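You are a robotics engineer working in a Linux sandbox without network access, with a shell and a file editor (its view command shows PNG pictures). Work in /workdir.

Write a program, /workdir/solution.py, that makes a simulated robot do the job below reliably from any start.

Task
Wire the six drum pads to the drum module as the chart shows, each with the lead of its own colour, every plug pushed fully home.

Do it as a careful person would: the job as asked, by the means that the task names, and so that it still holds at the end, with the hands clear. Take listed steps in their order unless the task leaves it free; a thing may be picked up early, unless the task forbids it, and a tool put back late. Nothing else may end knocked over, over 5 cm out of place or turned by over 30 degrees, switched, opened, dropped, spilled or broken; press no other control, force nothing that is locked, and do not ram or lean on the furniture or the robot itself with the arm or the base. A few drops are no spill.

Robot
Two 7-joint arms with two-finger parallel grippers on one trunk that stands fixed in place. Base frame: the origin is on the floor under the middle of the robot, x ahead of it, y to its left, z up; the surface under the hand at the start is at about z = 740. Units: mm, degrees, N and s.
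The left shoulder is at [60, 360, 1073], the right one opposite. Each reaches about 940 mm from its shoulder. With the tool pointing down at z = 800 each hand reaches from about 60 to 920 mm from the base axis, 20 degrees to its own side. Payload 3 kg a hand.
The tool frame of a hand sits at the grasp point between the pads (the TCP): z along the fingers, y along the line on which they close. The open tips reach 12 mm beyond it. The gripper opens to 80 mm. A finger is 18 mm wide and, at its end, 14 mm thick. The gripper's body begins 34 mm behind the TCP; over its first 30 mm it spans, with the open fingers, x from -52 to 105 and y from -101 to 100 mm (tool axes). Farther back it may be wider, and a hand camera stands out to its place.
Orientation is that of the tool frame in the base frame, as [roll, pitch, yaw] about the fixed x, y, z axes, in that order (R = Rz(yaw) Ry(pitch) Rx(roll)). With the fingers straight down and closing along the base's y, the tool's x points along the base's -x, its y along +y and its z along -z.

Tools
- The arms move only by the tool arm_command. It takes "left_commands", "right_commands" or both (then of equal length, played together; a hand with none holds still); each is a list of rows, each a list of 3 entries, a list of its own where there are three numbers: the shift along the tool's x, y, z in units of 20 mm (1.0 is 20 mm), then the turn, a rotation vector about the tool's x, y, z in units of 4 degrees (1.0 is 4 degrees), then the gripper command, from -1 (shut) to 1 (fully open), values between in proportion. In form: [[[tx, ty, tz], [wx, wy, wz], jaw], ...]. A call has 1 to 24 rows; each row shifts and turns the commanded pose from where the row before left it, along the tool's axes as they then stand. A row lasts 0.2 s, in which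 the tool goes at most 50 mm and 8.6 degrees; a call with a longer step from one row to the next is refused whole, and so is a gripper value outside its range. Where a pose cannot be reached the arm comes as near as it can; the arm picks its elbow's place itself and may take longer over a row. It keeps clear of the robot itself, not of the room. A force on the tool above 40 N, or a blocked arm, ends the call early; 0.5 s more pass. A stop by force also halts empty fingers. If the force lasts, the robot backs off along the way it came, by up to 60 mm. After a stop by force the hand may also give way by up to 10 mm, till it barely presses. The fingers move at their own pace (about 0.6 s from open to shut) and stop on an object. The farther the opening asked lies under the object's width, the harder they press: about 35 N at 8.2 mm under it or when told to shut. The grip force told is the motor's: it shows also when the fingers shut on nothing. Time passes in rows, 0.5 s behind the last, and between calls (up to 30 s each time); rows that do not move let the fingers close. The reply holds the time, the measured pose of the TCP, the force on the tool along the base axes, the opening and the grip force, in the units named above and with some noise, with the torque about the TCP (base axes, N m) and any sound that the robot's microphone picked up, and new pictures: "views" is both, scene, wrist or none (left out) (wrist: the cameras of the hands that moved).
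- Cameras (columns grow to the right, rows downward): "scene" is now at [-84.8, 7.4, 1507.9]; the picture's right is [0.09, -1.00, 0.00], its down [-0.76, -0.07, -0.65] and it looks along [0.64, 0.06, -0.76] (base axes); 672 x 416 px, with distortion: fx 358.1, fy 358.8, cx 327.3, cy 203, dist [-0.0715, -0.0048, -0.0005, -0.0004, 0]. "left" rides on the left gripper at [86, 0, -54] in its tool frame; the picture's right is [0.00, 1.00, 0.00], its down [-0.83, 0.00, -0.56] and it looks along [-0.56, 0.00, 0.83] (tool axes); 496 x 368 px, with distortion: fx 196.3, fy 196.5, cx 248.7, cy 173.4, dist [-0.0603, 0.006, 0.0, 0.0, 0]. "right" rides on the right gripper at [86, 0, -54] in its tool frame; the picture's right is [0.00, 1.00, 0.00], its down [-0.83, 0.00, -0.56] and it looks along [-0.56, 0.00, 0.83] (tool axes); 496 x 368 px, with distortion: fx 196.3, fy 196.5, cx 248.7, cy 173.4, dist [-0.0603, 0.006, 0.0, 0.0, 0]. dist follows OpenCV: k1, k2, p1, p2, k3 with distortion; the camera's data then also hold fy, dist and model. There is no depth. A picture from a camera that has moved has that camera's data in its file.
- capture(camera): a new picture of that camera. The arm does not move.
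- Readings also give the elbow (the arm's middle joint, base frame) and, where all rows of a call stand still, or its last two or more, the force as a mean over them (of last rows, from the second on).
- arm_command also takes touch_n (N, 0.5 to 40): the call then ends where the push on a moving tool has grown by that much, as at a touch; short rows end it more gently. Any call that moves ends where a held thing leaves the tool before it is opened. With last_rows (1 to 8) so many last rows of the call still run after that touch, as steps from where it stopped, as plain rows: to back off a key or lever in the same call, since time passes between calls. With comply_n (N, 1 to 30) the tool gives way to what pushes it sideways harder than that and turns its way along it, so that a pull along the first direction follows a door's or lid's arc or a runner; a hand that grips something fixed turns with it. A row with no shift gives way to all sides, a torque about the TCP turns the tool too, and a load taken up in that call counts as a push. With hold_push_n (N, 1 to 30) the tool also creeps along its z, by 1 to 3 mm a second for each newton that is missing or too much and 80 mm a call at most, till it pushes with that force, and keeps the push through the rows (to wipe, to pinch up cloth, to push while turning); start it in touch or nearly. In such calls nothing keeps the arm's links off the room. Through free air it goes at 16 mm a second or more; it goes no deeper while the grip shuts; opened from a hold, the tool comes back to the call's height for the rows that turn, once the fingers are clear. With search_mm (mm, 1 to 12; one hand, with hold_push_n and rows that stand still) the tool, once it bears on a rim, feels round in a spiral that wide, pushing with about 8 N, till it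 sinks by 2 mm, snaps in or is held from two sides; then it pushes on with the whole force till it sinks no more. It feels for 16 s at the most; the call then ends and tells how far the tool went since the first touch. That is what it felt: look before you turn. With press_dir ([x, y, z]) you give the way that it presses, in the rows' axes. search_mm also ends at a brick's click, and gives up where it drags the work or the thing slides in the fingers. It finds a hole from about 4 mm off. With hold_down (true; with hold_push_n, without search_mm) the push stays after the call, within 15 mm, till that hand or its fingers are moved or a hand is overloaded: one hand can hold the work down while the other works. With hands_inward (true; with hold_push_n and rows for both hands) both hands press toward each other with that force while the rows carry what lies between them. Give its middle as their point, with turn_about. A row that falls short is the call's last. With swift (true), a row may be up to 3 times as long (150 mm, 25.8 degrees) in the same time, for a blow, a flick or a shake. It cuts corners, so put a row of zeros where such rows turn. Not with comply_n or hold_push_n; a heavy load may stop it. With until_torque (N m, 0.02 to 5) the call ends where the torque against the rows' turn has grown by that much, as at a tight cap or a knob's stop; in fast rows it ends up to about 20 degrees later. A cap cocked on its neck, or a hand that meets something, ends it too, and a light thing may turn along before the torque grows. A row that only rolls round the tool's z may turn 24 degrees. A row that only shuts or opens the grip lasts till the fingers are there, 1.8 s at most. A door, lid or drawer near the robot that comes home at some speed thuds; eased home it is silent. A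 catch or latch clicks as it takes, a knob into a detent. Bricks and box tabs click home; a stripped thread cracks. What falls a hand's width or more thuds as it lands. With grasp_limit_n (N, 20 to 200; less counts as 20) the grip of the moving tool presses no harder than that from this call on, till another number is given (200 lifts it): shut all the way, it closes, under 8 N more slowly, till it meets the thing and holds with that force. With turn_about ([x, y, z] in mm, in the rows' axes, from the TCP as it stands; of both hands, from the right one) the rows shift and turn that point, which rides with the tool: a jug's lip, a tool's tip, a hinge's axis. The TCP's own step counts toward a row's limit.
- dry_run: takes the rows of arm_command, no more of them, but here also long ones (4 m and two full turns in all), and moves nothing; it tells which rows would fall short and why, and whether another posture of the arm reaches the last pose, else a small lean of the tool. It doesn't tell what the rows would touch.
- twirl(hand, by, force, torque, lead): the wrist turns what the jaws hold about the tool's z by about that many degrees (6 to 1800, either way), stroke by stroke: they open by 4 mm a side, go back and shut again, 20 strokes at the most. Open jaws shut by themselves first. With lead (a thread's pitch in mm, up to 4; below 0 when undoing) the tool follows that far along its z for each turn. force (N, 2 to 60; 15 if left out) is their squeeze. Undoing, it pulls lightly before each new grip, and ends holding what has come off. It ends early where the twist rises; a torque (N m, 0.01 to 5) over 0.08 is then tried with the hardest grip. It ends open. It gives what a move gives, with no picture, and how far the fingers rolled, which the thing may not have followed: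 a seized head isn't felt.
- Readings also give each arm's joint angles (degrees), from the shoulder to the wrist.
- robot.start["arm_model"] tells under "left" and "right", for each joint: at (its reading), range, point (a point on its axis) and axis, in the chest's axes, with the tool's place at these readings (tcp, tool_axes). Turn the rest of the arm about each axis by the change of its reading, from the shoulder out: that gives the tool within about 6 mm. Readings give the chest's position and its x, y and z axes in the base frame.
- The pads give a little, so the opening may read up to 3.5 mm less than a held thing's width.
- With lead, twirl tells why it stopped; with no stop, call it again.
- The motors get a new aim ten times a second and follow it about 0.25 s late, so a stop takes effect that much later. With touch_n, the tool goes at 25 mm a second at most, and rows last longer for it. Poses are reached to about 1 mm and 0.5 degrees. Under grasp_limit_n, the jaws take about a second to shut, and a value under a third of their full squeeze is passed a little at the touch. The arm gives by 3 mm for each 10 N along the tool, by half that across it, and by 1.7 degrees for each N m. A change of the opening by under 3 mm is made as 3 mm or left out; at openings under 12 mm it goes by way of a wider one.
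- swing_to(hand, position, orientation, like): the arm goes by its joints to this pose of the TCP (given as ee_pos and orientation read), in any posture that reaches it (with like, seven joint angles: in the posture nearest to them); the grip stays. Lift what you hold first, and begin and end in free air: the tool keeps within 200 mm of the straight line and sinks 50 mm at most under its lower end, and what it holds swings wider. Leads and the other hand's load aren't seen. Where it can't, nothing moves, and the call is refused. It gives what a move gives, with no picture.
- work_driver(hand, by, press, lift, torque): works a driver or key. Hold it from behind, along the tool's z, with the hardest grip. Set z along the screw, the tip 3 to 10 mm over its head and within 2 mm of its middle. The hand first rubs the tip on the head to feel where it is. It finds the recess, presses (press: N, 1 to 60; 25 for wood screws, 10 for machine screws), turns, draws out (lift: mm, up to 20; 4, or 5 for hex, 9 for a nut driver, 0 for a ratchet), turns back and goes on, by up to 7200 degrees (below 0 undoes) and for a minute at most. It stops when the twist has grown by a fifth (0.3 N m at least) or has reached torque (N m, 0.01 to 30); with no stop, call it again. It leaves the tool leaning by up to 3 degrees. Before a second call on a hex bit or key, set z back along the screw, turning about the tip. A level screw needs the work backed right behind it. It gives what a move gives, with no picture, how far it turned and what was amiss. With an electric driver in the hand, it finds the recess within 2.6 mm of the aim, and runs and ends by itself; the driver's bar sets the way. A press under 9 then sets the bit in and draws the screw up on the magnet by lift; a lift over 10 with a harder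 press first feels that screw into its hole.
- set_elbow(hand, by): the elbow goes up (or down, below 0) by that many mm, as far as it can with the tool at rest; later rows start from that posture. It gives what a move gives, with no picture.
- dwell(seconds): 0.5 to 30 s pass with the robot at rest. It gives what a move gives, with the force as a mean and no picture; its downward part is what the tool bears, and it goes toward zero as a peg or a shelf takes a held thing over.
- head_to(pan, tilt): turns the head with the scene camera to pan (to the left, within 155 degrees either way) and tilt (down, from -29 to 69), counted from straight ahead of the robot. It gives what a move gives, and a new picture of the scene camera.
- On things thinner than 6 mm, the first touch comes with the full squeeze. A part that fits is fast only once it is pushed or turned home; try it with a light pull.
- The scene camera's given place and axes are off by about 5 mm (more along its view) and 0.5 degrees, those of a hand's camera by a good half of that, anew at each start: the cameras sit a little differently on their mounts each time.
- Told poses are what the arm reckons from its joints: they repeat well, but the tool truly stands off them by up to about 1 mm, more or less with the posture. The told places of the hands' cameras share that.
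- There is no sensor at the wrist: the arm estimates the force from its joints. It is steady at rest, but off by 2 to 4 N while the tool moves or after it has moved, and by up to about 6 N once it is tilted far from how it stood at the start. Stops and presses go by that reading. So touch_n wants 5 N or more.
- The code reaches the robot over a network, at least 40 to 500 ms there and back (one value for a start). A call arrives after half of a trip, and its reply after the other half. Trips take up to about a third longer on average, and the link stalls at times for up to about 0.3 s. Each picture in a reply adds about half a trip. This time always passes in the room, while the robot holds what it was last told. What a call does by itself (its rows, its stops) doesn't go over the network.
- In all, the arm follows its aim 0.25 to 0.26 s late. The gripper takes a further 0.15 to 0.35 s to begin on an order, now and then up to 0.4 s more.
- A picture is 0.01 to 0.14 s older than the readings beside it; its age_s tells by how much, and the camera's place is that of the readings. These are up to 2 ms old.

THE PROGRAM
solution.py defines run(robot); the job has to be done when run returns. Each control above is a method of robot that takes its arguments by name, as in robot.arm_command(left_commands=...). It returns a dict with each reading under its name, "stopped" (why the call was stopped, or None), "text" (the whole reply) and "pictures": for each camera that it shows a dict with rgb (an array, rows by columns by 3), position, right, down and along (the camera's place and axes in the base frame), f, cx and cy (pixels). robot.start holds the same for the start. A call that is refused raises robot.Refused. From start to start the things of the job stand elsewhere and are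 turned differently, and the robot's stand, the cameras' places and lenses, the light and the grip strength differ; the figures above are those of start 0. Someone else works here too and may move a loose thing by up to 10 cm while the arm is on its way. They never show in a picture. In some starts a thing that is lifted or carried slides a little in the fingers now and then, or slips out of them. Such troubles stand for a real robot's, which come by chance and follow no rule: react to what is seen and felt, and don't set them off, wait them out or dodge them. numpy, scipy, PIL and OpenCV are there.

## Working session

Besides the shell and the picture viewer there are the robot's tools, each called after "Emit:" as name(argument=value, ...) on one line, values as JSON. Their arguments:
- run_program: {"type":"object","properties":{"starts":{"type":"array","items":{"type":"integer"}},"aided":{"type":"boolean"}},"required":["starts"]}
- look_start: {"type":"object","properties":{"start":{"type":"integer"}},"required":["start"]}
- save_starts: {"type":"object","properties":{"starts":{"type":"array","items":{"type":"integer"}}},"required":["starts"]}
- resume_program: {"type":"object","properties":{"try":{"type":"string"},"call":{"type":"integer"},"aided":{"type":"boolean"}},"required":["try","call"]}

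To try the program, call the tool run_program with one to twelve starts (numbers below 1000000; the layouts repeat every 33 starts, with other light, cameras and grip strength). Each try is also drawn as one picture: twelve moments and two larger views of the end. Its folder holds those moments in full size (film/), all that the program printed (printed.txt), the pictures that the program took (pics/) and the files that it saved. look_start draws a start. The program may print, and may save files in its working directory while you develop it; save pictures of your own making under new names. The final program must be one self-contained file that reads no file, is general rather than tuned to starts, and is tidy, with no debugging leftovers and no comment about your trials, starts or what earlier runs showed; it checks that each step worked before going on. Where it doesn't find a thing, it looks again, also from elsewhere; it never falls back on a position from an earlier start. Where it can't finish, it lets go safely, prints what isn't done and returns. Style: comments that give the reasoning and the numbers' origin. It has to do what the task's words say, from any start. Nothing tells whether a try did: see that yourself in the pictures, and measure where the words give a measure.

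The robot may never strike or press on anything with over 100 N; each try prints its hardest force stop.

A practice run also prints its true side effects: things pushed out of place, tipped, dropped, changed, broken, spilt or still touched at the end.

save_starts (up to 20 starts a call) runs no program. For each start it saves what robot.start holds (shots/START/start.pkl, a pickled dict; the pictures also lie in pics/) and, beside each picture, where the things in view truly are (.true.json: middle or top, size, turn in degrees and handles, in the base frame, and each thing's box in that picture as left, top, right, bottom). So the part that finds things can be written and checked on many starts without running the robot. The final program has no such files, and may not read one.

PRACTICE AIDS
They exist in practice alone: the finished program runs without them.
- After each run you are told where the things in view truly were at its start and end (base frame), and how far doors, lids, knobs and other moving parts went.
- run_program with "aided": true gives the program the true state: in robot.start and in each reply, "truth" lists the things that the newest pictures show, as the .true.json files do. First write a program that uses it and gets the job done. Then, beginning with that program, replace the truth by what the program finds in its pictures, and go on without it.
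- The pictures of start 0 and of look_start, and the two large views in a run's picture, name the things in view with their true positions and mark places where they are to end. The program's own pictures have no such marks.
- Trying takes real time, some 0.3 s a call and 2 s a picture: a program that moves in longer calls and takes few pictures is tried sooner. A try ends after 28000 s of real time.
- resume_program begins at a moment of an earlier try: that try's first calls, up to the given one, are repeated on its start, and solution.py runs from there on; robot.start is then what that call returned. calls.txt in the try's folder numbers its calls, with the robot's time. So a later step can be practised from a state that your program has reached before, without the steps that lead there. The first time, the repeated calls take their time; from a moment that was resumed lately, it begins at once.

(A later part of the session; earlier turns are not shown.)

```bash
cd /workdir && cat src/g_job.py
```

```text
# ---------------------------------------------------------------- the job

TRAVEL = 105.0          # TCP height over the table at which fingers and plug pass over the pads
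TABLE_DEPTH = 300.0     # from the rack's face to the table's front edge
PIN = TIP - SHOULDER
PUSH = 20.0             # a plug snaps home at about 15 N and slides in the fingers at about 26 N


class Job:
    def __init__(self, robot):
        self.robot = robot
        self.arms = [Arm(robot, 'left'), Arm(robot, 'right')]
        self.busy = None        # the arm that is over the table
        self.rack = None
        self.wanted = {}        # socket place: colour
        self.started = set()    # sockets with a plug in them, home or not
        self.seated = set()

    # ---- getting to know the place

    def park(self, arm):
        """Out to the arm's own side, clear of the other arm and of the head camera's view."""
        arm.rise(TRAVEL)
        arm.swing(np.array([420, arm.sign * 520, TABLE + 310]), 0)

    def use(self, arm):
        if self.busy not in (None, arm):
            self.park(self.busy)
        self.busy = arm
        if arm.rack is None:
            self.calibrate(arm)

    def read_scene(self):
        """Finds rack, pads and chart. Two pictures from different angles have to agree."""
        for arm in self.arms:
            self.park(arm)
        readings = []
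        for pan, tilt in ((0, 46), (8, 38), (-8, 40), (20, 48), (-20, 48), (0, 30), (0, 58), (35, 42), (-35, 42)):
            view = View(self.robot.head_to(pan=pan, tilt=tilt)['pictures']['scene'])
            pads = find_pads(view)
            inputs = pads and read_chart(view, pads[0])
            if inputs:
                wanted = dict(zip(SOCKET_PLACES, pads[1] + inputs))
                if wanted in readings:
                    self.rack, self.wanted = pads[0], wanted
                    return
                readings.append(wanted)
        raise Setback('the pads and the chart could not be made out')

    def calibrate(self, arm):
        """Fits the rack and the arm's camera mount to the socket rings."""
        rack, sightings, s = self.rack, [], arm.sign
        for before, along, height, yaw, lean in ((75, 130, 130, 0, 12), (45, 260, 105, 0, 12), (55, 70, 105, -40, 12),
                                                 (45, 30, 105, 35, 12), (115, 130, 220, 0, -20)):
            arm.move(rack.point(before, s * along, height), rack.yaw + s * yaw, lean)
            view = arm.look()
            rings = find_rings(view, rack, 8 if sightings else 25)
            if len(rings) >= 3:
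                sightings.append((view, rings))
                rack, arm.mount, miss = fit_rack(sightings, rack, arm.mount)
        if len(sightings) < 4 or miss > 0.8:
            raise Setback('the sockets could not be made out')
        arm.rack = rack
        say(arm.side, 'rack', arm.rack.origin, arm.rack.yaw, arm.mount, miss)

    # ---- finding plugs

    def loose_plugs(self, top, rack):
        """The plugs on the table. Those in their sockets show at the table's level too."""
        barrels = [top.index(rack.point(SHOULDER + out, place, SOCKET_HEIGHT))
                   for place in self.started for out in ((0,) if place in self.seated else (0, 10, 20))]
        return [plug for plug in top.plugs()
                if rack.local(plug.middle)[0] < TABLE_DEPTH + 5
                and all(np.linalg.norm(top.index(plug.middle) - barrel) > 14 for barrel in barrels)]

    def survey(self, arm, along):
        """The table from 300 mm above, some 650 mm of it."""
        arm.rise(TRAVEL)
        arm.swing(arm.rack.point(115, along, 220), -20)
        top = TopView(arm.look(), arm.rack, arm.rack.point(160, along, 0), 170, 360)
        return top, self.loose_plugs(top, arm.rack)

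    def find(self, arm, colour):
        """A survey, the plugs in it and those of this colour, of which there may be none."""
        for along in (150, 330, -120, 0, 200):
            top, plugs = self.survey(arm, arm.sign * along)
            own = [plug for plug in plugs if plug.colour == colour][:len(self.empty_sockets(colour))]
            if own:
                break
        return top, plugs, own

    def look_closely(self, arm, grip):
        """The plug again, from 160 mm above and nearly straight down."""
        plug = grip.plug
        place = plug.middle + 35 * unit(grip.yaw)
        place[2] = TABLE + TRAVEL
        arm.rise(TRAVEL)
        arm.move(place, arm.wrist_yaw(grip.yaw, grip.place), 0)
        top = TopView(arm.look(), arm.rack, plug.middle, 100, 100)
        plugs = self.loose_plugs(top, arm.rack)
        for seen in plugs:
            if seen.colour == plug.colour and np.linalg.norm(seen.middle - plug.middle) < 15:
                return top, plugs, seen
        raise Setback(f'the {plug.colour} plug is no longer there')

    def look_at_sockets(self, arm, places):
        """The plugs in these neighbouring sockets, as {place: plug}, from nearly above."""
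        rack, along = arm.rack, np.mean(places)
        arm.rise(TRAVEL)
        arm.move(rack.point(-5, along, TRAVEL + 10), rack.yaw, 0)
        top = TopView(arm.look(), rack, rack.point(60, along, 0), 90, int(np.ptp(places) / 2) + 70, SOCKET_HEIGHT - 1.5)
        found = {}
        for place in places:
            trials = [Plug(self.wanted[place], rack.point(0, place, SOCKET_HEIGHT - 1.5) - out * unit(heading), heading)
                      for out in np.arange(SHOULDER, TIP, 1.5) for heading in rack.yaw + np.array([0, -3, 3, -6, 6])]
            plug = top.refine(max(trials, key=top.likeness))
            say('socket', place, 'out %.1f side %.1f heading %.1f score %.2f' % (rack.local(plug.middle)[0] - SHOULDER, rack.local(plug.middle)[1] - place, plug.heading, plug.score))
            if plug.score > 0.25 and abs(rack.local(plug.point(TIP - 5))[1] - place) < 4:
                found[place] = plug
        return found

    # ---- choosing

    def best_grip(self, arm, top, plugs, plug, failures):
        """The cheapest grip that fits, with its cost; styles that failed before cost more."""
        others = [other for other in plugs if other is not plug and np.linalg.norm(other.middle - plug.middle) < 110]
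        best = (np.inf, None)
        for cost, grip in grips_for(plug):
            cost += 4 * failures.count(grip.style) + 0.003 * abs(wrap(grip.yaw))
            if cost > best[0] or arm.wrist_yaw(grip.yaw, grip.place) is None or not arm.reaches(grip.place):
                continue
            cost += grip.obstacles(top, others)
            if cost < best[0] and grip.clears(arm.rack, self.started):
                best = (cost, grip)
        return best

    def free_spot(self, arm, top, plugs, plug):
        """Where to lay a plug for a better grip: near by, clear of the rack and of other leads."""
        rows, columns = np.mgrid[:top.cable.shape[0], :top.cable.shape[1]]
        points = top.corner + np.stack([rows, columns, 0 * rows], -1)
        before = arm.rack.local(points)[0]
        clutter = np.maximum(top.cable * (plug.height_at(points, 3.0) == 0), ~top.seen)
        for other in plugs:
            if np.linalg.norm(other.middle - plug.middle) > 15:
                clutter = clutter + 3 * (other.height_at(points, 2.0) > 0)
        # From 130 mm off the rack, the hand fits however the lead's spring may turn the plug.
        costs = (cv2.GaussianBlur(np.float32(clutter), (0, 0), 20) * 40 + np.linalg.norm(points - plug.middle, axis=-1) / 60
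                 + 100 * ((before < 130) | (before > TABLE_DEPTH - 80)))
        return points[np.unravel_index(costs.argmin(), costs.shape)]

    def cable_grip(self, arm, top, plugs, colour, point, heading):
        """A grip on the cable that runs off from this point, as near to it as there is room."""
        best = (np.inf, None)
        for count, (point, heading) in enumerate(top.follow(colour, point, heading, 220)):
            for askew in (0, 180, -35, 35, 145, -145):
                grip = Grip(Plug(colour, point, heading + askew), 0.0, 0.0, DEEP)
                if (arm.wrist_yaw(grip.yaw, grip.place) is not None and arm.reaches(grip.place)
                        and arm.rack.local(point)[0] < TABLE_DEPTH - 25 and grip.clears(arm.rack, self.started)):
                    cost = grip.obstacles(top, plugs) + abs(count - 4) / 3 + abs(wrap(grip.yaw)) / 90
                    best = min(best, (cost, grip), key=lambda choice: choice[0])
        return best[1]

    # ---- handling

    def close_on(self, arm, grip):
        """Comes down, feeling for the table or the plug, and shuts the fingers. Returns by how
        much the touch came early, or None if there was none."""
        yaw = arm.wrist_yaw(grip.yaw, grip.place)
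        arm.opening = grip.opening
        arm.move([*grip.place[:2], TABLE + TRAVEL - 15], yaw, grip.lean)
        arm.settle(grip.place + 18 * UP, yaw, grip.lean, pace=20)
        touched = arm.feel(-UP, arm.place[2] - grip.place[2], 0.0 if grip.tips == SHALLOW else 7.0)
        early = arm.place[2] - grip.place[2]
        say('touch', touched, 'early %.1f' % early, arm.force)
        # A finger may stand on a cable, or the plug may lie on one; anything higher is in the way.
        if early > 2 * CABLE_R + 1.5 or grip.kind == 'sides' and early + grip.tips > 6:
            raise Setback('the fingers came down on something')
        if touched:
            arm.slide(UP, [DEEP if grip.kind == 'sides' else 0.2])
        if grip.across and grip.kind == 'sides':
            arm.slide(grip.plug.point(0) - grip.plug.point(0, grip.across), [1.0])
        arm.jaws(0.0 if grip.kind == 'sides' else 20.0)
        say('gap', arm.gap)
        return early if touched else None

    def take(self, arm, grip):
        """Grips the plug. Returns the barrel's middle in the tool's axes."""
        early = self.close_on(arm, grip)
        # The pads give by about a millimetre.
        low, high = (12.0, 14.3) if grip.kind == 'sides' else (29.0, 32.5 if grip.plugs_in else 36.0)
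        if not low < arm.gap < high:
            raise Setback(f'the fingers closed to {arm.gap:.0f} mm, which is not the barrel')
        if early is not None and grip.tips == DEEP and abs(early + DEEP) < 2.2:
            arm.touches.append(arm.rack.origin[2] + early + DEEP)
        middle = arm.axes.T @ (np.array([*grip.plug.middle[:2], arm.table() + BARREL_R]) - arm.place)
        if early is not None and grip.kind == 'ends':
            # Whatever the plug lies on, it is where the finger ends felt it.
            middle += arm.axes[2] * (ENDS_DEPTH - middle[2]) / arm.axes[2, 2]
        middle[1] = 0.0
        return middle

    def carry(self, arm, place, yaw, lean):
        """Lifts the held plug gently and brings it over place."""
        gap = arm.gap
        stopped = arm.slide(UP, [4, 8]) or arm.rise(TRAVEL, pace=16)
        if not stopped:
            arm.move([*place[:2], arm.place[2]], yaw, lean, pace=25)
        if stopped or abs(arm.gap - gap) > 2.5:
            raise Setback(stopped or 'the plug slipped')

    def start_plug(self, arm, grip, middle, place):
        """Brings the held plug's tip into its socket. Returns how much higher than reckoned
        the hand had to be for that."""
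        rack = arm.rack
        yaw, lean = rack.yaw + grip.turned, grip.lean
        if grip.kind == 'ends':
            # A lean only rolls this plug; leaning back eases a wrist near its stop by 25 degrees.
            lean = -14.0 if arm.wrist_angle(yaw, rack.socket(place)) > 95 else 0.0
        at_face = rack.point(TIP, place, SOCKET_HEIGHT + arm.table() - rack.origin[2]) - tool_axes(yaw, lean) @ middle
        self.carry(arm, at_face - 14 * rack.inward, yaw, lean)
        # Under 12 N the round tip finds the hole from 3 mm off. If the plug has shifted in the
        # fingers, it is mostly by tipping, so the further tries go up and down first.
        for aside, up in ((0, 0), (0, 4), (0, -4), (4, 0), (-4, 0), (0, 8), (0, -8), (0, 12)):
            arm.settle(at_face - 6 * rack.inward + aside * rack.left + up * UP, yaw, lean, pace=14)
            if aside == up == 0: say('ready', arm.force, arm.joints, arm.look() and '')
            gap = arm.gap
            arm.slide(rack.inward, [1.5] * 14, touch_n=12)
            say('fed', arm.place - at_face, arm.force)
            if arm.gap < gap - 2.5:
                self.started.add(place)
                raise Setback('the plug slipped at the socket')
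            depth = (arm.place - at_face) @ rack.inward
            if depth > 5:
                self.started.add(place)
                return up
            arm.slide(-rack.inward, [(depth + 6) / 3] * 3)
        arm.slide(-rack.inward, [4] * 3)
        raise Setback('the plug did not find its socket')

    def work_home(self, arm, place, push, aim):
        """Pushes the held plug home. Two degrees of tilt wedge the pin, so it is rocked about
        the socket's mouth, from the tilt aim outwards. True at the snap."""
        rack = arm.rack
        idle, tilt, aims, first = arm.force[2], 0.0, [aim], aim
        arm.sounds = arm.sounds.replace('snap', '')
        for count in range(16):
            aim, start = aims.pop(0), arm.place
            steps = int(abs(aim - tilt)) + 1
            pivot = arm.axes.T @ (rack.point(-5, place, SOCKET_HEIGHT) - arm.place)
            stopped = arm.press(rack.inward, push, [arm.row(rotation=(0, (aim - tilt) / steps, 0))] * steps + [arm.row()] * 6,
                                turn_about=pivot.tolist())
            tilt, gained = aim, (arm.place - start) @ rack.inward
            say('  push', aim, np.array(rack.local(arm.place)) - (0, place, 0), arm.force, arm.gap, arm.sounds, stopped or '')
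            if 'snap' in arm.sounds:
                arm.press(rack.inward, push, [arm.row()] * 3)
                return True
            if gained > 2 or count == 0:
                # A wedged pin pushes the hand towards where it would go in straight.
                way = 1 if arm.force[2] > idle else -1
                aims = [tilt + way * step for step in (2, -2, 4, -4, 6, -6) if abs(tilt + way * step - first) < 9]
            if stopped or not aims or rack.local(arm.place)[0] < FINGER_HALF_WIDTH + 3:
                break
        return False

    def let_go(self, arm):
        """Leaves a plug in its socket: the fingers open no wider than its neighbours allow."""
        if arm.gap > 25:
            # The front finger needs room to open towards the rack.
            arm.slide(-arm.rack.inward, [0.5])
            arm.jaws(35.0)
        else:
            arm.jaws(23.0)
        arm.slide(UP, [3, 4, 6, 8, 12])
        arm.rise(TRAVEL)

    def finish(self, arm, place, push):
        """Takes a plug that hangs in its socket by its sides and pushes it home."""
        rack = arm.rack
        plug = self.look_at_sockets(arm, [place]).get(place)
        if plug is None:
            self.started.discard(place)
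            raise Setback('the plug did not stay in its socket')
        out = rack.local(plug.middle)[0] - SHOULDER
        # The pin has 0.6 mm of play in the hole, by which the plug droops.
        droop = min(np.degrees(0.6 / max(PIN - out, 1)), 7)
        lever = rack.local(plug.point(-4))[0] + (PIN - out) / 2
        where = plug.point(-4) + (1.5 + 5 - lever * np.radians(droop)) * UP
        arm.opening = 24.0
        arm.move([*where[:2], TABLE + TRAVEL - 15], plug.heading, droop / 2)
        arm.settle(where, plug.heading, droop / 2, pace=12)
        arm.jaws(0.0)
        say('regrip', arm.gap, arm.force)
        if not 12.0 < arm.gap < 14.3:
            self.let_go(arm)
            raise Setback(f'the fingers closed to {arm.gap:.0f} mm, which is not the barrel')
        # Turned about the part of the pin that is in, the plug comes level and square.
        level = turn('z', rack.yaw - plug.heading) @ turn('y', droop)
        pivot = arm.axes.T @ (rack.point((out - PIN) / 2, place, SOCKET_HEIGHT) - arm.place)
        rotation = arm.axes.T @ Rotation.from_matrix(level).as_rotvec(degrees=True)
        arm.send([arm.row(rotation=rotation / 4)] * 4 + [arm.row()] * 2, turn_about=pivot.tolist())
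        self.push_home(arm, place, push, 0.0)

    def push_home(self, arm, place, push, tilt):
        snapped = 'snap' in arm.sounds or self.work_home(arm, place, push, tilt)
        self.let_go(arm)
        if not snapped:
            raise Setback('the plug did not snap home')
        self.seated.add(place)
        say('SEATED', self.wanted[place], place)

    def lay_down(self, arm, place):
        """Sets what is held on the table, at place or right here. The fingers open wide and
        leave slowly, as a springy lead can lodge the plug between them."""
        if place is not None:
            self.carry(arm, place, arm.yaw, arm.lean)
        arm.feel(-UP, arm.place[2] - TABLE - tips_below(arm.lean) - (0 if arm.gap < 25 else 10), 4)
        arm.slide(UP, [1.0])
        arm.jaws(arm.gap + 30)
        arm.rise(TRAVEL, pace=15)

    def free_hand(self, arm):
        """After a setback: lays down what is held, opens, and goes up."""
        try:
            if arm.opening + 2.5 < arm.gap and arm.place[2] > TABLE + 32:
                before, along, _ = arm.rack.local(arm.place)
                self.lay_down(arm, arm.rack.point(np.clip(before, 130, TABLE_DEPTH - 80), along, 0))
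        except Setback:
            pass
        if arm.opening + 2.5 < arm.gap:
            arm.jaws(arm.gap + 10)
        arm.rise(TRAVEL, pace=15)

    def drag_out(self, arm, top, plugs, colour, point, heading):
        """Draws a plug that can't be taken into the open by its cable, which runs off from point.
        The pull ends at 8 N, far less than would draw the lead's other plug."""
        grip = self.cable_grip(arm, top, plugs, colour, point, heading)
        if grip is None:
            raise Setback(f'the {colour} lead lies out of reach')
        before, along, _ = arm.rack.local(grip.place)
        way = grip.plug.middle - point
        way = way / np.linalg.norm(way) * 110
        goal = arm.rack.point(np.clip(before - way @ arm.rack.inward + 60 * (before < 150), 130, TABLE_DEPTH - 60),
                              np.clip(along + way @ arm.rack.left, -480, 480), 45)
        say('DRAG', np.round([before, along]), round(grip.yaw), 'to', np.round(arm.rack.local(goal)))
        self.close_on(arm, grip)
        if not CABLE_R < arm.gap < 4 * CABLE_R:
            raise Setback(f'the fingers closed to {arm.gap:.0f} mm, which is not the cable')
        arm.rise(45, pace=10)
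        way = goal - arm.place
        arm.slide(way, [1 / 24] * 24, touch_n=8)
        self.lay_down(arm, None)

    def fetch(self, arm, place, failures):
        """Finds a loose plug for this socket and puts it in, or else lays it more handily."""
        colour, rack = self.wanted[place], arm.rack
        wide, all_plugs, own = self.find(arm, colour)
        if not own:
            # If it hangs off the table, its cable shows at the front edge.
            edge = rack.point(TABLE_DEPTH - 15, np.arange(-500, 501, 2), BARREL_R)
            tint = wide.read(wide.tint[colour], edge)
            crossings = edge[(tint > 0.4) & (tint == ndimage.maximum_filter(tint, 9))]
            if not len(crossings):
                raise Setback(f'no loose {colour} plug is in sight')
            failures.append('edge')
            return self.drag_out(arm, wide, all_plugs, colour, crossings[failures.count('edge') % len(crossings)], rack.yaw)
        # A plug put in here would bury those that lie under the socket.
        under = [plug for plug in all_plugs if rack.local(plug.middle)[0] < 85 and abs(rack.local(plug.middle)[1] - place) < 40]
        own = [plug for plug in own if plug in under] or own
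        for plug in under:
            if plug not in own and self.empty_sockets(plug.colour) and plug.colour not in failures:
                failures.append(plug.colour)
                say('FIRST', plug.colour)
                return self.seat(self.empty_sockets(plug.colour)[0], failures=[colour])

        def urgency(plug):
            """Nearest to the rack first, which leaves the other uncovered, unless that one is about to fall."""
            before = rack.local(plug.middle)[0]
            return min(self.best_grip(arm, wide, all_plugs, plug, failures)[0], 20) + before / 6 - 20 * (before > TABLE_DEPTH - 25)

        plug = min(own, key=urgency)
        cost, grip = self.best_grip(arm, wide, all_plugs, plug, failures)
        say(colour, place, [(np.round(arm.rack.local(p.middle)[:2]), round(p.heading), round(p.score, 2)) for p in own], '%.1f' % cost)
        if grip:
            top, plugs, plug = self.look_closely(arm, grip)
            cost, grip = self.best_grip(arm, top, plugs, plug, failures)
        if cost > 18 + 6 * failures.count('drag'):
            failures[:] = [failure for failure in failures if not isinstance(failure, tuple)] + ['drag']
            return self.drag_out(arm, wide, all_plugs, colour, plug.point(BOOT_END), plug.heading + 180)
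        say('close', np.round(arm.rack.local(plug.middle)[:2], 1), round(plug.heading), round(plug.score, 2), grip.kind, 'turned', grip.turned, 'lean', grip.lean, 'tips %.1f' % grip.tips, grip.along, grip.across, 'cost %.1f' % cost)
        failures.append(grip.style)
        middle = self.take(arm, grip)
        if not grip.plugs_in:
            self.lay_down(arm, self.free_spot(arm, wide, all_plugs, plug))
            failures.pop()
            return
        higher = self.start_plug(arm, grip, middle, place)
        if grip.kind == 'sides':
            # A hand that had to go higher holds the plug tip down.
            self.push_home(arm, place, PUSH, -np.degrees(higher / (TIP - grip.along)))
        else:
            self.let_go(arm)

    def empty_sockets(self, colour):
        return [place for place in SOCKET_PLACES if self.wanted[place] == colour and place not in self.started]

    def seat(self, place, failures=()):
        """Gets a plug of the right colour into the socket at place."""
        colour, failures = self.wanted[place], list(failures)
        pad = next(p for p in PAD_PLACES if self.wanted[p] == colour)
        arm, other = self.arms[pad < 0], self.arms[pad > 0]
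        if not arm.reaches(self.rack.point(SHOULDER, place, 0)):
            arm = other
        for attempt in range(8):
            if place in self.seated:
                return
            arm.sounds = arm.sounds.replace('snap', '')
            try:
                self.use(arm)
                if place in self.started:
                    self.finish(arm, place, PUSH + 4 * ('push' in failures))
                else:
                    self.fetch(arm, place, failures)
            except Setback as setback:
                say(f'SETBACK {colour} {place}: {setback}')
                if place in self.started:
                    failures.append('push')
                self.free_hand(arm)

    def check(self):
        """Looks at every socket. What isn't home there is struck off, to be done again."""
        for arm, places in zip((self.arms[0], self.arms[0], self.arms[1]), (PAD_PLACES[:3], INPUT_PLACES, PAD_PLACES[3:])):
            self.use(arm)
            plugs = self.look_at_sockets(arm, places)
            for place in places:
                if place not in plugs or arm.rack.local(plugs[place].middle)[0] > SHOULDER + 3:
                    say('CHECK FAILED', place)
                    self.seated.discard(place)

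    def do(self):
        self.read_scene()
        nearest = {}
        for arm in self.arms[::-1]:
            self.use(arm)
            for plug in self.survey(arm, arm.sign * 130)[1]:
                nearest[plug.colour] = min(nearest.get(plug.colour, np.inf), arm.rack.local(plug.middle)[0])
        for _ in range(3):
            # Leads close to the rack go first: plugs in the sockets would later hang over them.
            for colour in sorted(COLOURS, key=lambda name: nearest.get(name, np.inf)):
                for place in SOCKET_PLACES:
                    if self.wanted[place] == colour:
                        self.seat(place)
            self.check()
            if len(self.seated) == len(SOCKET_PLACES):
                break
        for arm in self.arms:
            self.park(arm)
        say('DONE', len(self.seated))


def run(robot):
    Job(robot).do()
```

Emit:
run_program(starts=[2,3,4,6,8,9,10,11,14,16,17,18])

```text
start 2: the program ran to its end; ended at 2571 s after 1245 calls; force stops 3, the hardest at 40 N; side effects: none; picture: runs/019_start2/film.png
truly, at the start (base frame, mm): red lead middle [517.0, 230.0, 743.0]; red plug middle [482.0, 52.0, 747.0], turned 155.0 degrees; red plug middle [523.0, 49.0, 747.0], turned 169.0 degrees; white lead middle [313.0, 288.0, 743.0]; white plug middle [306.0, 106.0, 747.0], turned 10.0 degrees; white plug middle [348.0, 109.0, 747.0], turned -180.0 degrees; green lead middle [401.0, 282.0, 743.0]; green plug middle [403.0, 100.0, 747.0], turned 13.0 degrees; green plug middle [444.0, 105.0, 747.0], turned -177.0 degrees; yellow lead middle [310.0, -271.0, 743.0]; yellow plug middle [298.0, -90.0, 747.0], turned 170.0 degrees; yellow plug middle [340.0, -93.0, 747.0], turned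 172.0 degrees; blue lead middle [473.0, -248.0, 743.0]; blue plug middle [496.0, -68.0, 747.0], turned -7.0 degrees; blue plug middle [537.0, -78.0, 747.0], turned 163.0 degrees; orange lead middle [323.0, -153.0, 745.0]
truly, at the end (base frame, mm): red lead middle [472.0, 231.0, 758.0]; red plug middle [563.0, 39.0, 776.0], turned -89.0 degrees; red plug middle [563.0, 375.0, 776.0], turned 89.0 degrees; white lead middle [390.0, 175.0, 755.0]; white plug middle [563.0, 75.0, 776.0], turned 89.0 degrees; white plug middle [563.0, 265.0, 776.0], turned 93.0 degrees; green lead middle [426.0, 254.0, 748.0]; green plug middle [563.0, 155.0, 776.0], turned 94.0 degrees; green plug middle [442.0, 96.0, 747.0], turned -1.0 degrees; yellow lead middle [399.0, -115.0, 757.0]; yellow plug middle [563.0, 3.0, 776.0], turned 88.0 degrees; yellow plug middle [563.0, -185.0, 776.0], turned -84.0 degrees; blue lead middle [401.0, -185.0, 754.0]; blue plug middle [563.0, -105.0, 776.0], turned 88.0 degrees; blue plug middle [563.0, -295.0, 776.0], turned 89.0 degrees; orange lead middle [410.0, -235.0, 754.0]

start 3: the program ran to its end; ended at 648 s after 371 calls; force stops 0; side effects: none; picture: runs/019_start3/film.png
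truly, at the start (base frame, mm): red lead middle [595.0, 211.0, 743.0]; red plug middle [580.0, 30.0, 747.0], turned 162.0 degrees; red plug middle [622.0, 31.0, 747.0], turned 175.0 degrees; white lead middle [441.0, 370.0, 743.0]; white plug middle [421.0, 189.0, 747.0], turned 8.0 degrees; white plug middle [463.0, 189.0, 747.0], turned 175.0 degrees; green lead middle [504.0, 190.0, 743.0]; green plug middle [466.0, 10.0, 747.0], turned 5.0 degrees; green plug middle [507.0, 12.0, 747.0], turned -179.0 degrees; yellow lead middle [455.0, -290.0, 743.0]; yellow plug middle [423.0, -109.0, 747.0], turned -179.0 degrees; yellow plug middle [466.0, -113.0, 747.0], turned 4.0 degrees; blue lead middle [580.0, -310.0, 743.0]; blue plug middle [574.0, -128.0, 747.0], turned -2.0 degrees; blue plug middle [616.0, -133.0, 747.0], turned 168.0 degrees; orange lead middle [520.0, -265.0, 743.0]
truly, at the end (base frame, mm): red lead middle [576.0, 245.0, 767.0]; red plug middle [663.0, 39.0, 776.0], turned 94.0 degrees; red plug middle [663.0, 375.0, 776.0], turned 93.0 degrees; white lead middle [490.0, 175.0, 754.0]; white plug middle [663.0, 75.0, 776.0], turned 85.0 degrees; white plug middle [663.0, 264.0, 776.0], turned 89.0 degrees; green lead middle [491.0, 75.0, 753.0]; green plug middle [663.0, -33.0, 776.0], turned -109.0 degrees; green plug middle [663.0, 155.0, 776.0], turned -83.0 degrees; yellow lead middle [490.0, -96.0, 755.0]; yellow plug middle [663.0, 3.0, 776.0], turned 96.0 degrees; yellow plug middle [663.0, -185.0, 776.0], turned 90.0 degrees; blue lead middle [490.0, -209.0, 754.0]; blue plug middle [663.0, -105.0, 776.0], turned 89.0 degrees; blue plug middle [663.0, -295.0, 776.0], turned 89.0 degrees; orange lead middle [509.0, -238.0, 754.0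]

start 4: the program ran to its end; ended at 1285 s after 684 calls; force stops 6, the hardest at 40 N; side effects: none; picture: runs/019_start4/film.png
truly, at the start (base frame, mm): red lead middle [561.0, 310.0, 743.0]; red plug middle [546.0, 129.0, 747.0], turned 162.0 degrees; red plug middle [588.0, 130.0, 747.0], turned 175.0 degrees; white lead middle [399.0, 378.0, 743.0]; white plug middle [381.0, 197.0, 747.0], turned 9.0 degrees; white plug middle [423.0, 198.0, 747.0], turned 176.0 degrees; green lead middle [461.0, 278.0, 743.0]; green plug middle [431.0, 97.0, 747.0], turned 5.0 degrees; green plug middle [472.0, 99.0, 747.0], turned -179.0 degrees; yellow lead middle [325.0, -156.0, 729.0]; yellow plug middle [348.0, 23.0, 747.0], turned -17.0 degrees; yellow plug middle [388.0, 10.0, 747.0], turned -18.0 degrees; blue lead middle [500.0, -234.0, 744.0]; blue plug middle [536.0, -54.0, 747.0], turned -14.0 degrees; blue plug middle [575.0, -71.0, 747.0], turned -15.0 degrees; orange lead middle [465.0, -240.0, 745.0]
truly, at the end (base frame, mm): red lead middle [531.0, 301.0, 759.0]; red plug middle [613.0, 89.0, 776.0], turned -90.0 degrees; red plug middle [613.0, 425.0, 776.0], turned 90.0 degrees; white lead middle [440.0, 224.0, 753.0]; white plug middle [613.0, 125.0, 776.0], turned 94.0 degrees; white plug middle [613.0, 315.0, 776.0], turned 91.0 degrees; green lead middle [511.0, 197.0, 761.0]; green plug middle [613.0, 17.0, 776.0], turned 91.0 degrees; green plug middle [613.0, 205.0, 776.0], turned 88.0 degrees; yellow lead middle [440.0, -47.0, 760.0]; yellow plug middle [613.0, 53.0, 776.0], turned -90.0 degrees; yellow plug middle [613.0, -135.0, 776.0], turned -90.0 degrees; blue lead middle [445.0, -170.0, 752.0];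 blue plug middle [613.0, -55.0, 776.0], turned 90.0 degrees; blue plug middle [613.0, -245.0, 776.0], turned 90.0 degrees; orange lead middle [459.0, -191.0, 756.0]

start 6: the program ran to its end; ended at 1583 s after 920 calls; force stops 6, the hardest at 40 N; side effects: none; picture: runs/019_start6/film.png
truly, at the start (base frame, mm): red lead middle [631.0, 389.0, 744.0]; red plug middle [597.0, 216.0, 747.0], turned 154.0 degrees; red plug middle [638.0, 207.0, 747.0], turned 165.0 degrees; white lead middle [437.0, 356.0, 743.0]; white plug middle [401.0, 178.0, 747.0], turned 1.0 degrees; white plug middle [442.0, 174.0, 747.0], turned 171.0 degrees; green lead middle [551.0, 364.0, 743.0]; green plug middle [487.0, 194.0, 747.0], turned -8.0 degrees; green plug middle [527.0, 184.0, 747.0], turned 162.0 degrees; yellow lead middle [404.0, -149.0, 743.0]; yellow plug middle [401.0, 32.0, 747.0], turned 169.0 degrees; yellow plug middle [443.0, 28.0, 747.0], turned 168.0 degrees; blue lead middle [612.0, -242.0, 743.0]; blue plug middle [579.0, -63.0, 747.0], turned 11.0 degrees; blue plug middle [621.0, -61.0, 747.0], turned -179.0 degrees; orange lead middle [476.0, -202.0, 743.0]
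truly, at the end (base frame, mm): red lead middle [539.0, 307.0, 754.0]; red plug middle [663.0, 475.0, 776.0], turned 99.0 degrees; red plug middle [663.0, 139.0, 776.0], turned 90.0 degrees; white lead middle [490.0, 274.0, 755.0]; white plug middle [663.0, 175.0, 776.0], turned 89.0 degrees; white plug middle [663.0, 365.0, 776.0], turned 91.0 degrees; green lead middle [516.0, 225.0, 754.0]; green plug middle [663.0, 67.0, 776.0], turned 93.0 degrees; green plug middle [663.0, 255.0, 776.0], turned 91.0 degrees; yellow lead middle [490.0, 8.0, 753.0]; yellow plug middle [663.0, 103.0, 776.0], turned -87.0 degrees; yellow plug middle [663.0, -85.0, 776.0], turned -85.0 degrees; blue lead middle [524.0, -172.0, 756.0]; blue plug middle [663.0, -6.0, 776.0], turned 87.0 degrees; blue plug middle [663.0, -195.0, 776.0], turned 89.0 degrees; orange lead middle [568.0, -144.0, 754.0]

start 8: the program ran to its end; ended at 1507 s after 700 calls; force stops 4, the hardest at 40 N; side effects: none; picture: runs/019_start8/film.png
truly, at the start (base frame, mm): red lead middle [564.0, 277.0, 743.0]; red plug middle [543.0, 103.0, 747.0], turned 59.0 degrees; red plug middle [584.0, 94.0, 747.0], turned 164.0 degrees; white lead middle [398.0, 248.0, 743.0]; white plug middle [363.0, 69.0, 747.0], turned 1.0 degrees; white plug middle [404.0, 66.0, 747.0], turned 171.0 degrees; green lead middle [480.0, 310.0, 743.0]; green plug middle [455.0, 130.0, 747.0], turned 4.0 degrees; green plug middle [497.0, 129.0, 747.0], turned 174.0 degrees; yellow lead middle [376.0, -240.0, 743.0]; yellow plug middle [365.0, -59.0, 747.0], turned 171.0 degrees; yellow plug middle [407.0, -61.0, 747.0], turned 171.0 degrees; blue lead middle [557.0, -242.0, 744.0]; blue plug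 middle [548.0, -63.0, 747.0], turned 178.0 degrees; blue plug middle [590.0, -62.0, 747.0], turned 175.0 degrees; orange lead middle [496.0, -214.0, 744.0]
truly, at the end (base frame, mm): red lead middle [523.0, 138.0, 763.0]; red plug middle [613.0, 39.0, 776.0], turned -98.0 degrees; red plug middle [613.0, 375.0, 776.0], turned 91.0 degrees; white lead middle [440.0, 175.0, 754.0]; white plug middle [613.0, 75.0, 776.0], turned 90.0 degrees; white plug middle [613.0, 265.0, 776.0], turned 96.0 degrees; green lead middle [473.0, 131.0, 752.0]; green plug middle [613.0, -33.0, 776.0], turned 91.0 degrees; green plug middle [613.0, 155.0, 776.0], turned -97.0 degrees; yellow lead middle [440.0, -90.0, 755.0]; yellow plug middle [613.0, 3.0, 776.0], turned -88.0 degrees; yellow plug middle [613.0, -185.0, 776.0], turned -85.0 degrees; blue lead middle [554.0, -255.0, 756.0]; blue plug middle [613.0, -105.0, 776.0], turned 91.0 degrees; blue plug middle [613.0, -295.0, 776.0], turned 90.0 degrees; orange lead middle [523.0, -259.0, 754.0]

start 9: the program ran to its end; ended at 1708 s after 853 calls; force stops 0; side effects: none; picture: runs/019_start9/film.png
truly, at the start (base frame, mm): red lead middle [673.0, 338.0, 744.0]; red plug middle [650.0, 158.0, 747.0], turned -1.0 degrees; red plug middle [693.0, 157.0, 747.0], turned -1.0 degrees; white lead middle [586.0, 364.0, 743.0]; white plug middle [469.0, 222.0, 747.0], turned -8.0 degrees; white plug middle [504.0, 205.0, 747.0], turned 149.0 degrees; green lead middle [603.0, 252.0, 744.0]; green plug middle [537.0, 83.0, 747.0], turned -21.0 degrees; green plug middle [581.0, 71.0, 747.0], turned -13.0 degrees; yellow lead middle [500.0, -253.0, 743.0]; yellow plug middle [466.0, -74.0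, 747.0], turned 179.0 degrees; yellow plug middle [508.0, -71.0, 747.0], turned 178.0 degrees; blue lead middle [658.0, -223.0, 743.0]; blue plug middle [645.0, -42.0, 747.0], turned 4.0 degrees; blue plug middle [687.0, -44.0, 747.0], turned 174.0 degrees; orange lead middle [574.0, -226.0, 743.0]
truly, at the end (base frame, mm): red lead middle [619.0, 286.0, 758.0]; red plug middle [713.0, 89.0, 776.0], turned -90.0 degrees; red plug middle [713.0, 425.0, 776.0], turned 90.0 degrees; white lead middle [540.0, 225.0, 753.0]; white plug middle [713.0, 125.0, 776.0], turned 94.0 degrees; white plug middle [713.0, 315.0, 776.0], turned -93.0 degrees; green lead middle [541.0, 112.0, 752.0]; green plug middle [713.0, 17.0, 776.0], turned -97.0 degrees; green plug middle [713.0, 205.0, 776.0], turned 91.0 degrees; yellow lead middle [540.0, -49.0, 754.0]; yellow plug middle [713.0, 53.0, 776.0], turned -90.0 degrees; yellow plug middle [713.0, -135.0, 776.0], turned 85.0 degrees; blue lead middle [598.0, -193.0, 757.0]; blue plug middle [713.0, -55.0, 776.0], turned 88.0 degrees; blue plug middle [713.0, -245.0, 776.0], turned 90.0 degrees; orange lead middle [566.0, -182.0, 752.0]

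start 10: the program ran to its end; ended at 1930 s after 1001 calls; force stops 0; side effects: none; picture: runs/019_start10/film.png
truly, at the start (base frame, mm): red lead middle [654.0, 239.0, 743.0]; red plug middle [640.0, 58.0, 747.0], turned 162.0 degrees; red plug middle [682.0, 60.0, 747.0], turned 176.0 degrees; white lead middle [530.0, 331.0, 745.0]; white plug middle [466.0, 160.0, 747.0], turned -19.0 degrees; white plug middle [490.0, 157.0, 747.0], turned -160.0 degrees; green lead middle [535.0, 265.0, 744.0]; green plug middle [557.0, 84.0, 747.0], turned -171.0 degrees; green plug middle [597.0, 95.0, 747.0], turned -168.0 degrees; yellow lead middle [488.0, -179.0, 743.0]; yellow plug middle [465.0, 1.0, 747.0], turned 175.0 degrees; yellow plug middle [507.0, 1.0, 747.0], turned 175.0 degrees; blue lead middle [659.0, -299.0, 744.0]; blue plug middle [658.0, -113.0, 747.0], turned -3.0 degrees; blue plug middle [696.0, -128.0, 747.0], turned 179.0 degrees; orange lead middle [621.0, -265.0, 744.0]
truly, at the end (base frame, mm): red lead middle [563.0, 258.0, 755.0]; red plug middle [713.0, 89.0, 776.0], turned 91.0 degrees; red plug middle [713.0, 425.0, 776.0], turned 100.0 degrees; white lead middle [552.0, 228.0, 754.0]; white plug middle [713.0, 315.0, 776.0], turned -95.0 degrees; white plug middle [713.0, 125.0, 776.0], turned -91.0 degrees; green lead middle [540.0, 114.0, 753.0]; green plug middle [713.0, 17.0, 776.0], turned 94.0 degrees; green plug middle [713.0, 205.0, 776.0], turned -96.0 degrees; yellow lead middle [540.0, -36.0, 754.0]; yellow plug middle [713.0, 53.0, 776.0], turned -89.0 degrees; yellow plug middle [713.0, -135.0, 776.0], turned 84.0 degrees; blue lead middle [575.0, -161.0, 754.0]; blue plug middle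 [713.0, -55.0, 776.0], turned 89.0 degrees; blue plug middle [713.0, -245.0, 776.0], turned 89.0 degrees; orange lead middle [582.0, -186.0, 761.0]

start 11: the program ran to its end; ended at 1459 s after 785 calls; force stops 0; side effects: none; picture: runs/019_start11/film.png
truly, at the start (base frame, mm): red lead middle [566.0, 288.0, 743.0]; red plug middle [551.0, 113.0, 747.0], turned 74.0 degrees; red plug middle [592.0, 107.0, 747.0], turned 167.0 degrees; white lead middle [424.0, 350.0, 744.0]; white plug middle [366.0, 178.0, 747.0], turned -8.0 degrees; white plug middle [407.0, 169.0, 747.0], turned -6.0 degrees; green lead middle [444.0, 369.0, 745.0]; green plug middle [453.0, 190.0, 747.0], turned -156.0 degrees; green plug middle [494.0, 193.0, 747.0], turned -166.0 degrees; yellow lead middle [402.0, -109.0, 743.0]; yellow plug middle [384.0, 68.0, 747.0], turned -176.0 degrees; yellow plug middle [426.0, 73.0, 747.0], turned -176.0 degrees; blue lead middle [572.0, -254.0, 744.0]; blue plug middle [536.0, -80.0, 747.0], turned 12.0 degrees; blue plug middle [578.0, -73.0, 747.0], turned -173.0 degrees; orange lead middle [543.0, -227.0, 743.0]
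truly, at the end (base frame, mm): red lead middle [538.0, 278.0, 769.0]; red plug middle [613.0, 89.0, 776.0], turned 93.0 degrees; red plug middle [613.0, 425.0, 776.0], turned 92.0 degrees; white lead middle [442.0, 241.0, 754.0]; white plug middle [613.0, 125.0, 776.0], turned -87.0 degrees; white plug middle [613.0, 315.0, 776.0], turned 95.0 degrees; green lead middle [469.0, 178.0, 754.0]; green plug middle [613.0, 17.0, 776.0], turned 93.0 degrees; green plug middle [613.0, 205.0, 776.0], turned -93.0 degrees; yellow lead middle [440.0, -35.0, 754.0]; yellow plug middle [613.0, 53.0, 776.0], turned 96.0 degrees; yellow plug middle [613.0, -135.0, 776.0], turned -95.0 degrees; blue lead middle [514.0, -246.0, 758.0]; blue plug middle [613.0, -55.0, 776.0], turned 89.0 degrees; blue plug middle [613.0, -245.0, 776.0], turned 90.0 degrees; orange lead middle [524.0, -207.0, 761.0]

start 14: the program ran to its end; ended at 2762 s after 1273 calls; force stops 4, the hardest at 54 N; side effects: none; picture: runs/019_start14/film.png
truly, at the start (base frame, mm): red lead middle [623.0, 271.0, 743.0]; red plug middle [638.0, 90.0, 747.0], turned 141.0 degrees; red plug middle [679.0, 99.0, 747.0], turned 179.0 degrees; white lead middle [459.0, 254.0, 743.0]; white plug middle [470.0, 72.0, 747.0], turned 17.0 degrees; white plug middle [511.0, 79.0, 747.0], turned -174.0 degrees; green lead middle [538.0, 365.0, 743.0]; green plug middle [548.0, 184.0, 747.0], turned 15.0 degrees; green plug middle [589.0, 191.0, 747.0], turned -175.0 degrees; yellow lead middle [501.0, -214.0, 743.0]; yellow plug middle [457.0, -34.0, 747.0], turned -179.0 degrees; yellow plug middle [500.0, -37.0, 747.0], turned 42.0 degrees; blue lead middle [672.0, -255.0, 743.0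]; blue plug middle [640.0, -76.0, 747.0], turned 10.0 degrees; blue plug middle [682.0, -74.0, 747.0], turned -179.0 degrees; orange lead middle [565.0, -251.0, 744.0]
truly, at the end (base frame, mm): red lead middle [679.0, 186.0, 779.0]; red plug middle [713.0, 88.0, 776.0], turned 95.0 degrees; red plug middle [713.0, 424.0, 776.0], turned -91.0 degrees; white lead middle [541.0, 211.0, 755.0]; white plug middle [713.0, 125.0, 776.0], turned 101.0 degrees; white plug middle [713.0, 315.0, 776.0], turned 90.0 degrees; green lead middle [553.0, 157.0, 754.0]; green plug middle [713.0, 17.0, 776.0], turned 90.0 degrees; green plug middle [713.0, 205.0, 776.0], turned 98.0 degrees; yellow lead middle [538.0, -43.0, 757.0]; yellow plug middle [709.0, 53.0, 776.0], turned 90.0 degrees; yellow plug middle [713.0, -135.0, 776.0], turned 88.0 degrees; blue lead middle [552.0, -147.0, 754.0]; blue plug middle [713.0, -55.0, 776.0], turned 87.0 degrees; blue plug middle [713.0, -245.0, 776.0], turned 90.0 degrees; orange lead middle [559.0, -188.0, 754.0]

start 16: the program ran to its end; ended at 1111 s after 594 calls; force stops 21, the hardest at 62 N; side effects: none; picture: runs/019_start16/film.png
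truly, at the start (base frame, mm): red lead middle [665.0, 275.0, 743.0]; red plug middle [642.0, 95.0, 747.0], turned 159.0 degrees; red plug middle [684.0, 95.0, 747.0], turned 173.0 degrees; white lead middle [507.0, 410.0, 743.0]; white plug middle [479.0, 230.0, 747.0], turned 3.0 degrees; white plug middle [520.0, 229.0, 747.0], turned 173.0 degrees; green lead middle [592.0, 285.0, 743.0]; green plug middle [560.0, 106.0, 747.0], turned 2.0 degrees; green plug middle [601.0, 103.0, 747.0], turned 172.0 degrees; yellow lead middle [519.0, -170.0, 743.0]; yellow plug middle [460.0, 5.0, 747.0], turned -172.0 degrees; yellow plug middle [502.0, 6.0, 747.0], turned -175.0 degrees; blue lead middle [656.0, -262.0, 743.0]; blue plug middle [632.0, -82.0, 747.0], turned 11.0 degrees; blue plug middle [674.0, -81.0, 747.0], turned 177.0 degrees; orange lead middle [592.0, -307.0, 744.0]
truly, at the end (base frame, mm): red lead middle [623.0, 286.0, 757.0]; red plug middle [713.0, 89.0, 776.0], turned -90.0 degrees; red plug middle [713.0, 425.0, 776.0], turned 90.0 degrees; white lead middle [540.0, 224.0, 754.0]; white plug middle [713.0, 125.0, 776.0], turned 85.0 degrees; white plug middle [713.0, 315.0, 776.0], turned 87.0 degrees; green lead middle [540.0, 116.0, 752.0]; green plug middle [713.0, 17.0, 776.0], turned -87.0 degrees; green plug middle [713.0, 205.0, 776.0], turned -89.0 degrees; yellow lead middle [540.0, -53.0, 755.0]; yellow plug middle [713.0, 53.0, 776.0], turned -89.0 degrees; yellow plug middle [713.0, -135.0, 776.0], turned -85.0 degrees; blue lead middle [577.0, -185.0, 763.0]; blue plug middle [713.0, -55.0, 776.0], turned 87.0 degrees; blue plug middle [712.0, -245.0, 776.0], turned 88.0 degrees; orange lead middle [609.0, -179.0, 764.0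]

start 17: the program ran to its end; ended at 1230 s after 702 calls; force stops 1, the hardest at 40 N; side effects: none; picture: runs/019_start17/film.png
truly, at the start (base frame, mm): red lead middle [686.0, 220.0, 743.0]; red plug middle [649.0, 42.0, 747.0], turned 155.0 degrees; red plug middle [691.0, 39.0, 747.0], turned 168.0 degrees; white lead middle [463.0, 204.0, 743.0]; white plug middle [446.0, 23.0, 747.0], turned 7.0 degrees; white plug middle [487.0, 24.0, 747.0], turned 177.0 degrees; green lead middle [613.0, 307.0, 743.0]; green plug middle [559.0, 134.0, 747.0], turned -5.0 degrees; green plug middle [600.0, 126.0, 747.0], turned 165.0 degrees; yellow lead middle [513.0, -280.0, 743.0]; yellow plug middle [465.0, -102.0, 747.0], turned -174.0 degrees; yellow plug middle [504.0, -102.0, 747.0], turned 21.0 degrees; blue lead middle [658.0, -308.0, 743.0]; blue plug middle [635.0, -133.0, 747.0], turned 14.0 degrees; blue plug middle [677.0, -126.0, 747.0], turned -171.0 degrees; orange lead middle [619.0, -194.0, 746.0]
truly, at the end (base frame, mm): red lead middle [617.0, 224.0, 758.0]; red plug middle [713.0, 39.0, 776.0], turned -90.0 degrees; red plug middle [713.0, 375.0, 776.0], turned 90.0 degrees; white lead middle [559.0, 175.0, 755.0]; white plug middle [713.0, 75.0, 776.0], turned 90.0 degrees; white plug middle [713.0, 265.0, 776.0], turned 122.0 degrees; green lead middle [544.0, 85.0, 753.0]; green plug middle [713.0, -33.0, 776.0], turned -95.0 degrees; green plug middle [713.0, 155.0, 776.0], turned 91.0 degrees; yellow lead middle [540.0, -89.0, 754.0]; yellow plug middle [713.0, 3.0, 776.0], turned 88.0 degrees; yellow plug middle [713.0, -185.0, 776.0], turned 87.0 degrees; blue lead middle [620.0, -250.0, 758.0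]; blue plug middle [713.0, -105.0, 776.0], turned 83.0 degrees; blue plug middle [713.0, -295.0, 776.0], turned 90.0 degrees; orange lead middle [601.0, -254.0, 766.0]

start 18: the program ran to its end; ended at 1240 s after 616 calls; force stops 2, the hardest at 40 N; side effects: none; picture: runs/019_start18/film.png
truly, at the start (base frame, mm): red lead middle [682.0, 205.0, 743.0]; red plug middle [638.0, 29.0, 747.0], turned 152.0 degrees; red plug middle [679.0, 24.0, 747.0], turned 166.0 degrees; white lead middle [443.0, 280.0, 742.0]; white plug middle [461.0, 99.0, 747.0], turned -168.0 degrees; white plug middle [502.0, 108.0, 747.0], turned -168.0 degrees; green lead middle [552.0, 229.0, 743.0]; green plug middle [551.0, 47.0, 747.0], turned 12.0 degrees; green plug middle [593.0, 52.0, 747.0], turned -178.0 degrees; yellow lead middle [543.0, -292.0, 744.0]; yellow plug middle [470.0, -133.0, 747.0], turned 14.0 degrees; yellow plug middle [500.0, -112.0, 747.0], turned 25.0 degrees; blue lead middle [671.0, -252.0, 743.0]; blue plug middle [634.0, -83.0, 747.0], turned 25.0 degrees; blue plug middle [674.0, -68.0, 747.0], turned -162.0 degrees; orange lead middle [569.0, -260.0, 744.0]
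truly, at the end (base frame, mm): red lead middle [621.0, 229.0, 756.0]; red plug middle [713.0, 39.0, 776.0], turned 90.0 degrees; red plug middle [713.0, 375.0, 776.0], turned 91.0 degrees; white lead middle [540.0, 169.0, 755.0]; white plug middle [713.0, 75.0, 776.0], turned 91.0 degrees; white plug middle [713.0, 265.0, 776.0], turned 98.0 degrees; green lead middle [562.0, 120.0, 753.0]; green plug middle [713.0, -33.0, 776.0], turned 93.0 degrees; green plug middle [713.0, 155.0, 776.0], turned 91.0 degrees; yellow lead middle [549.0, -135.0, 757.0]; yellow plug middle [713.0, 3.0, 776.0], turned -86.0 degrees; yellow plug middle [713.0, -185.0, 776.0], turned 90.0 degrees; blue lead middle [552.0, -192.0, 753.0]; blue plug middle [713.0, -105.0, 776.0], turned 88.0 degrees; blue plug middle [713.0, -295.0, 776.0], turned 90.0 degrees; orange lead middle [579.0, -238.0, 756.0]
```

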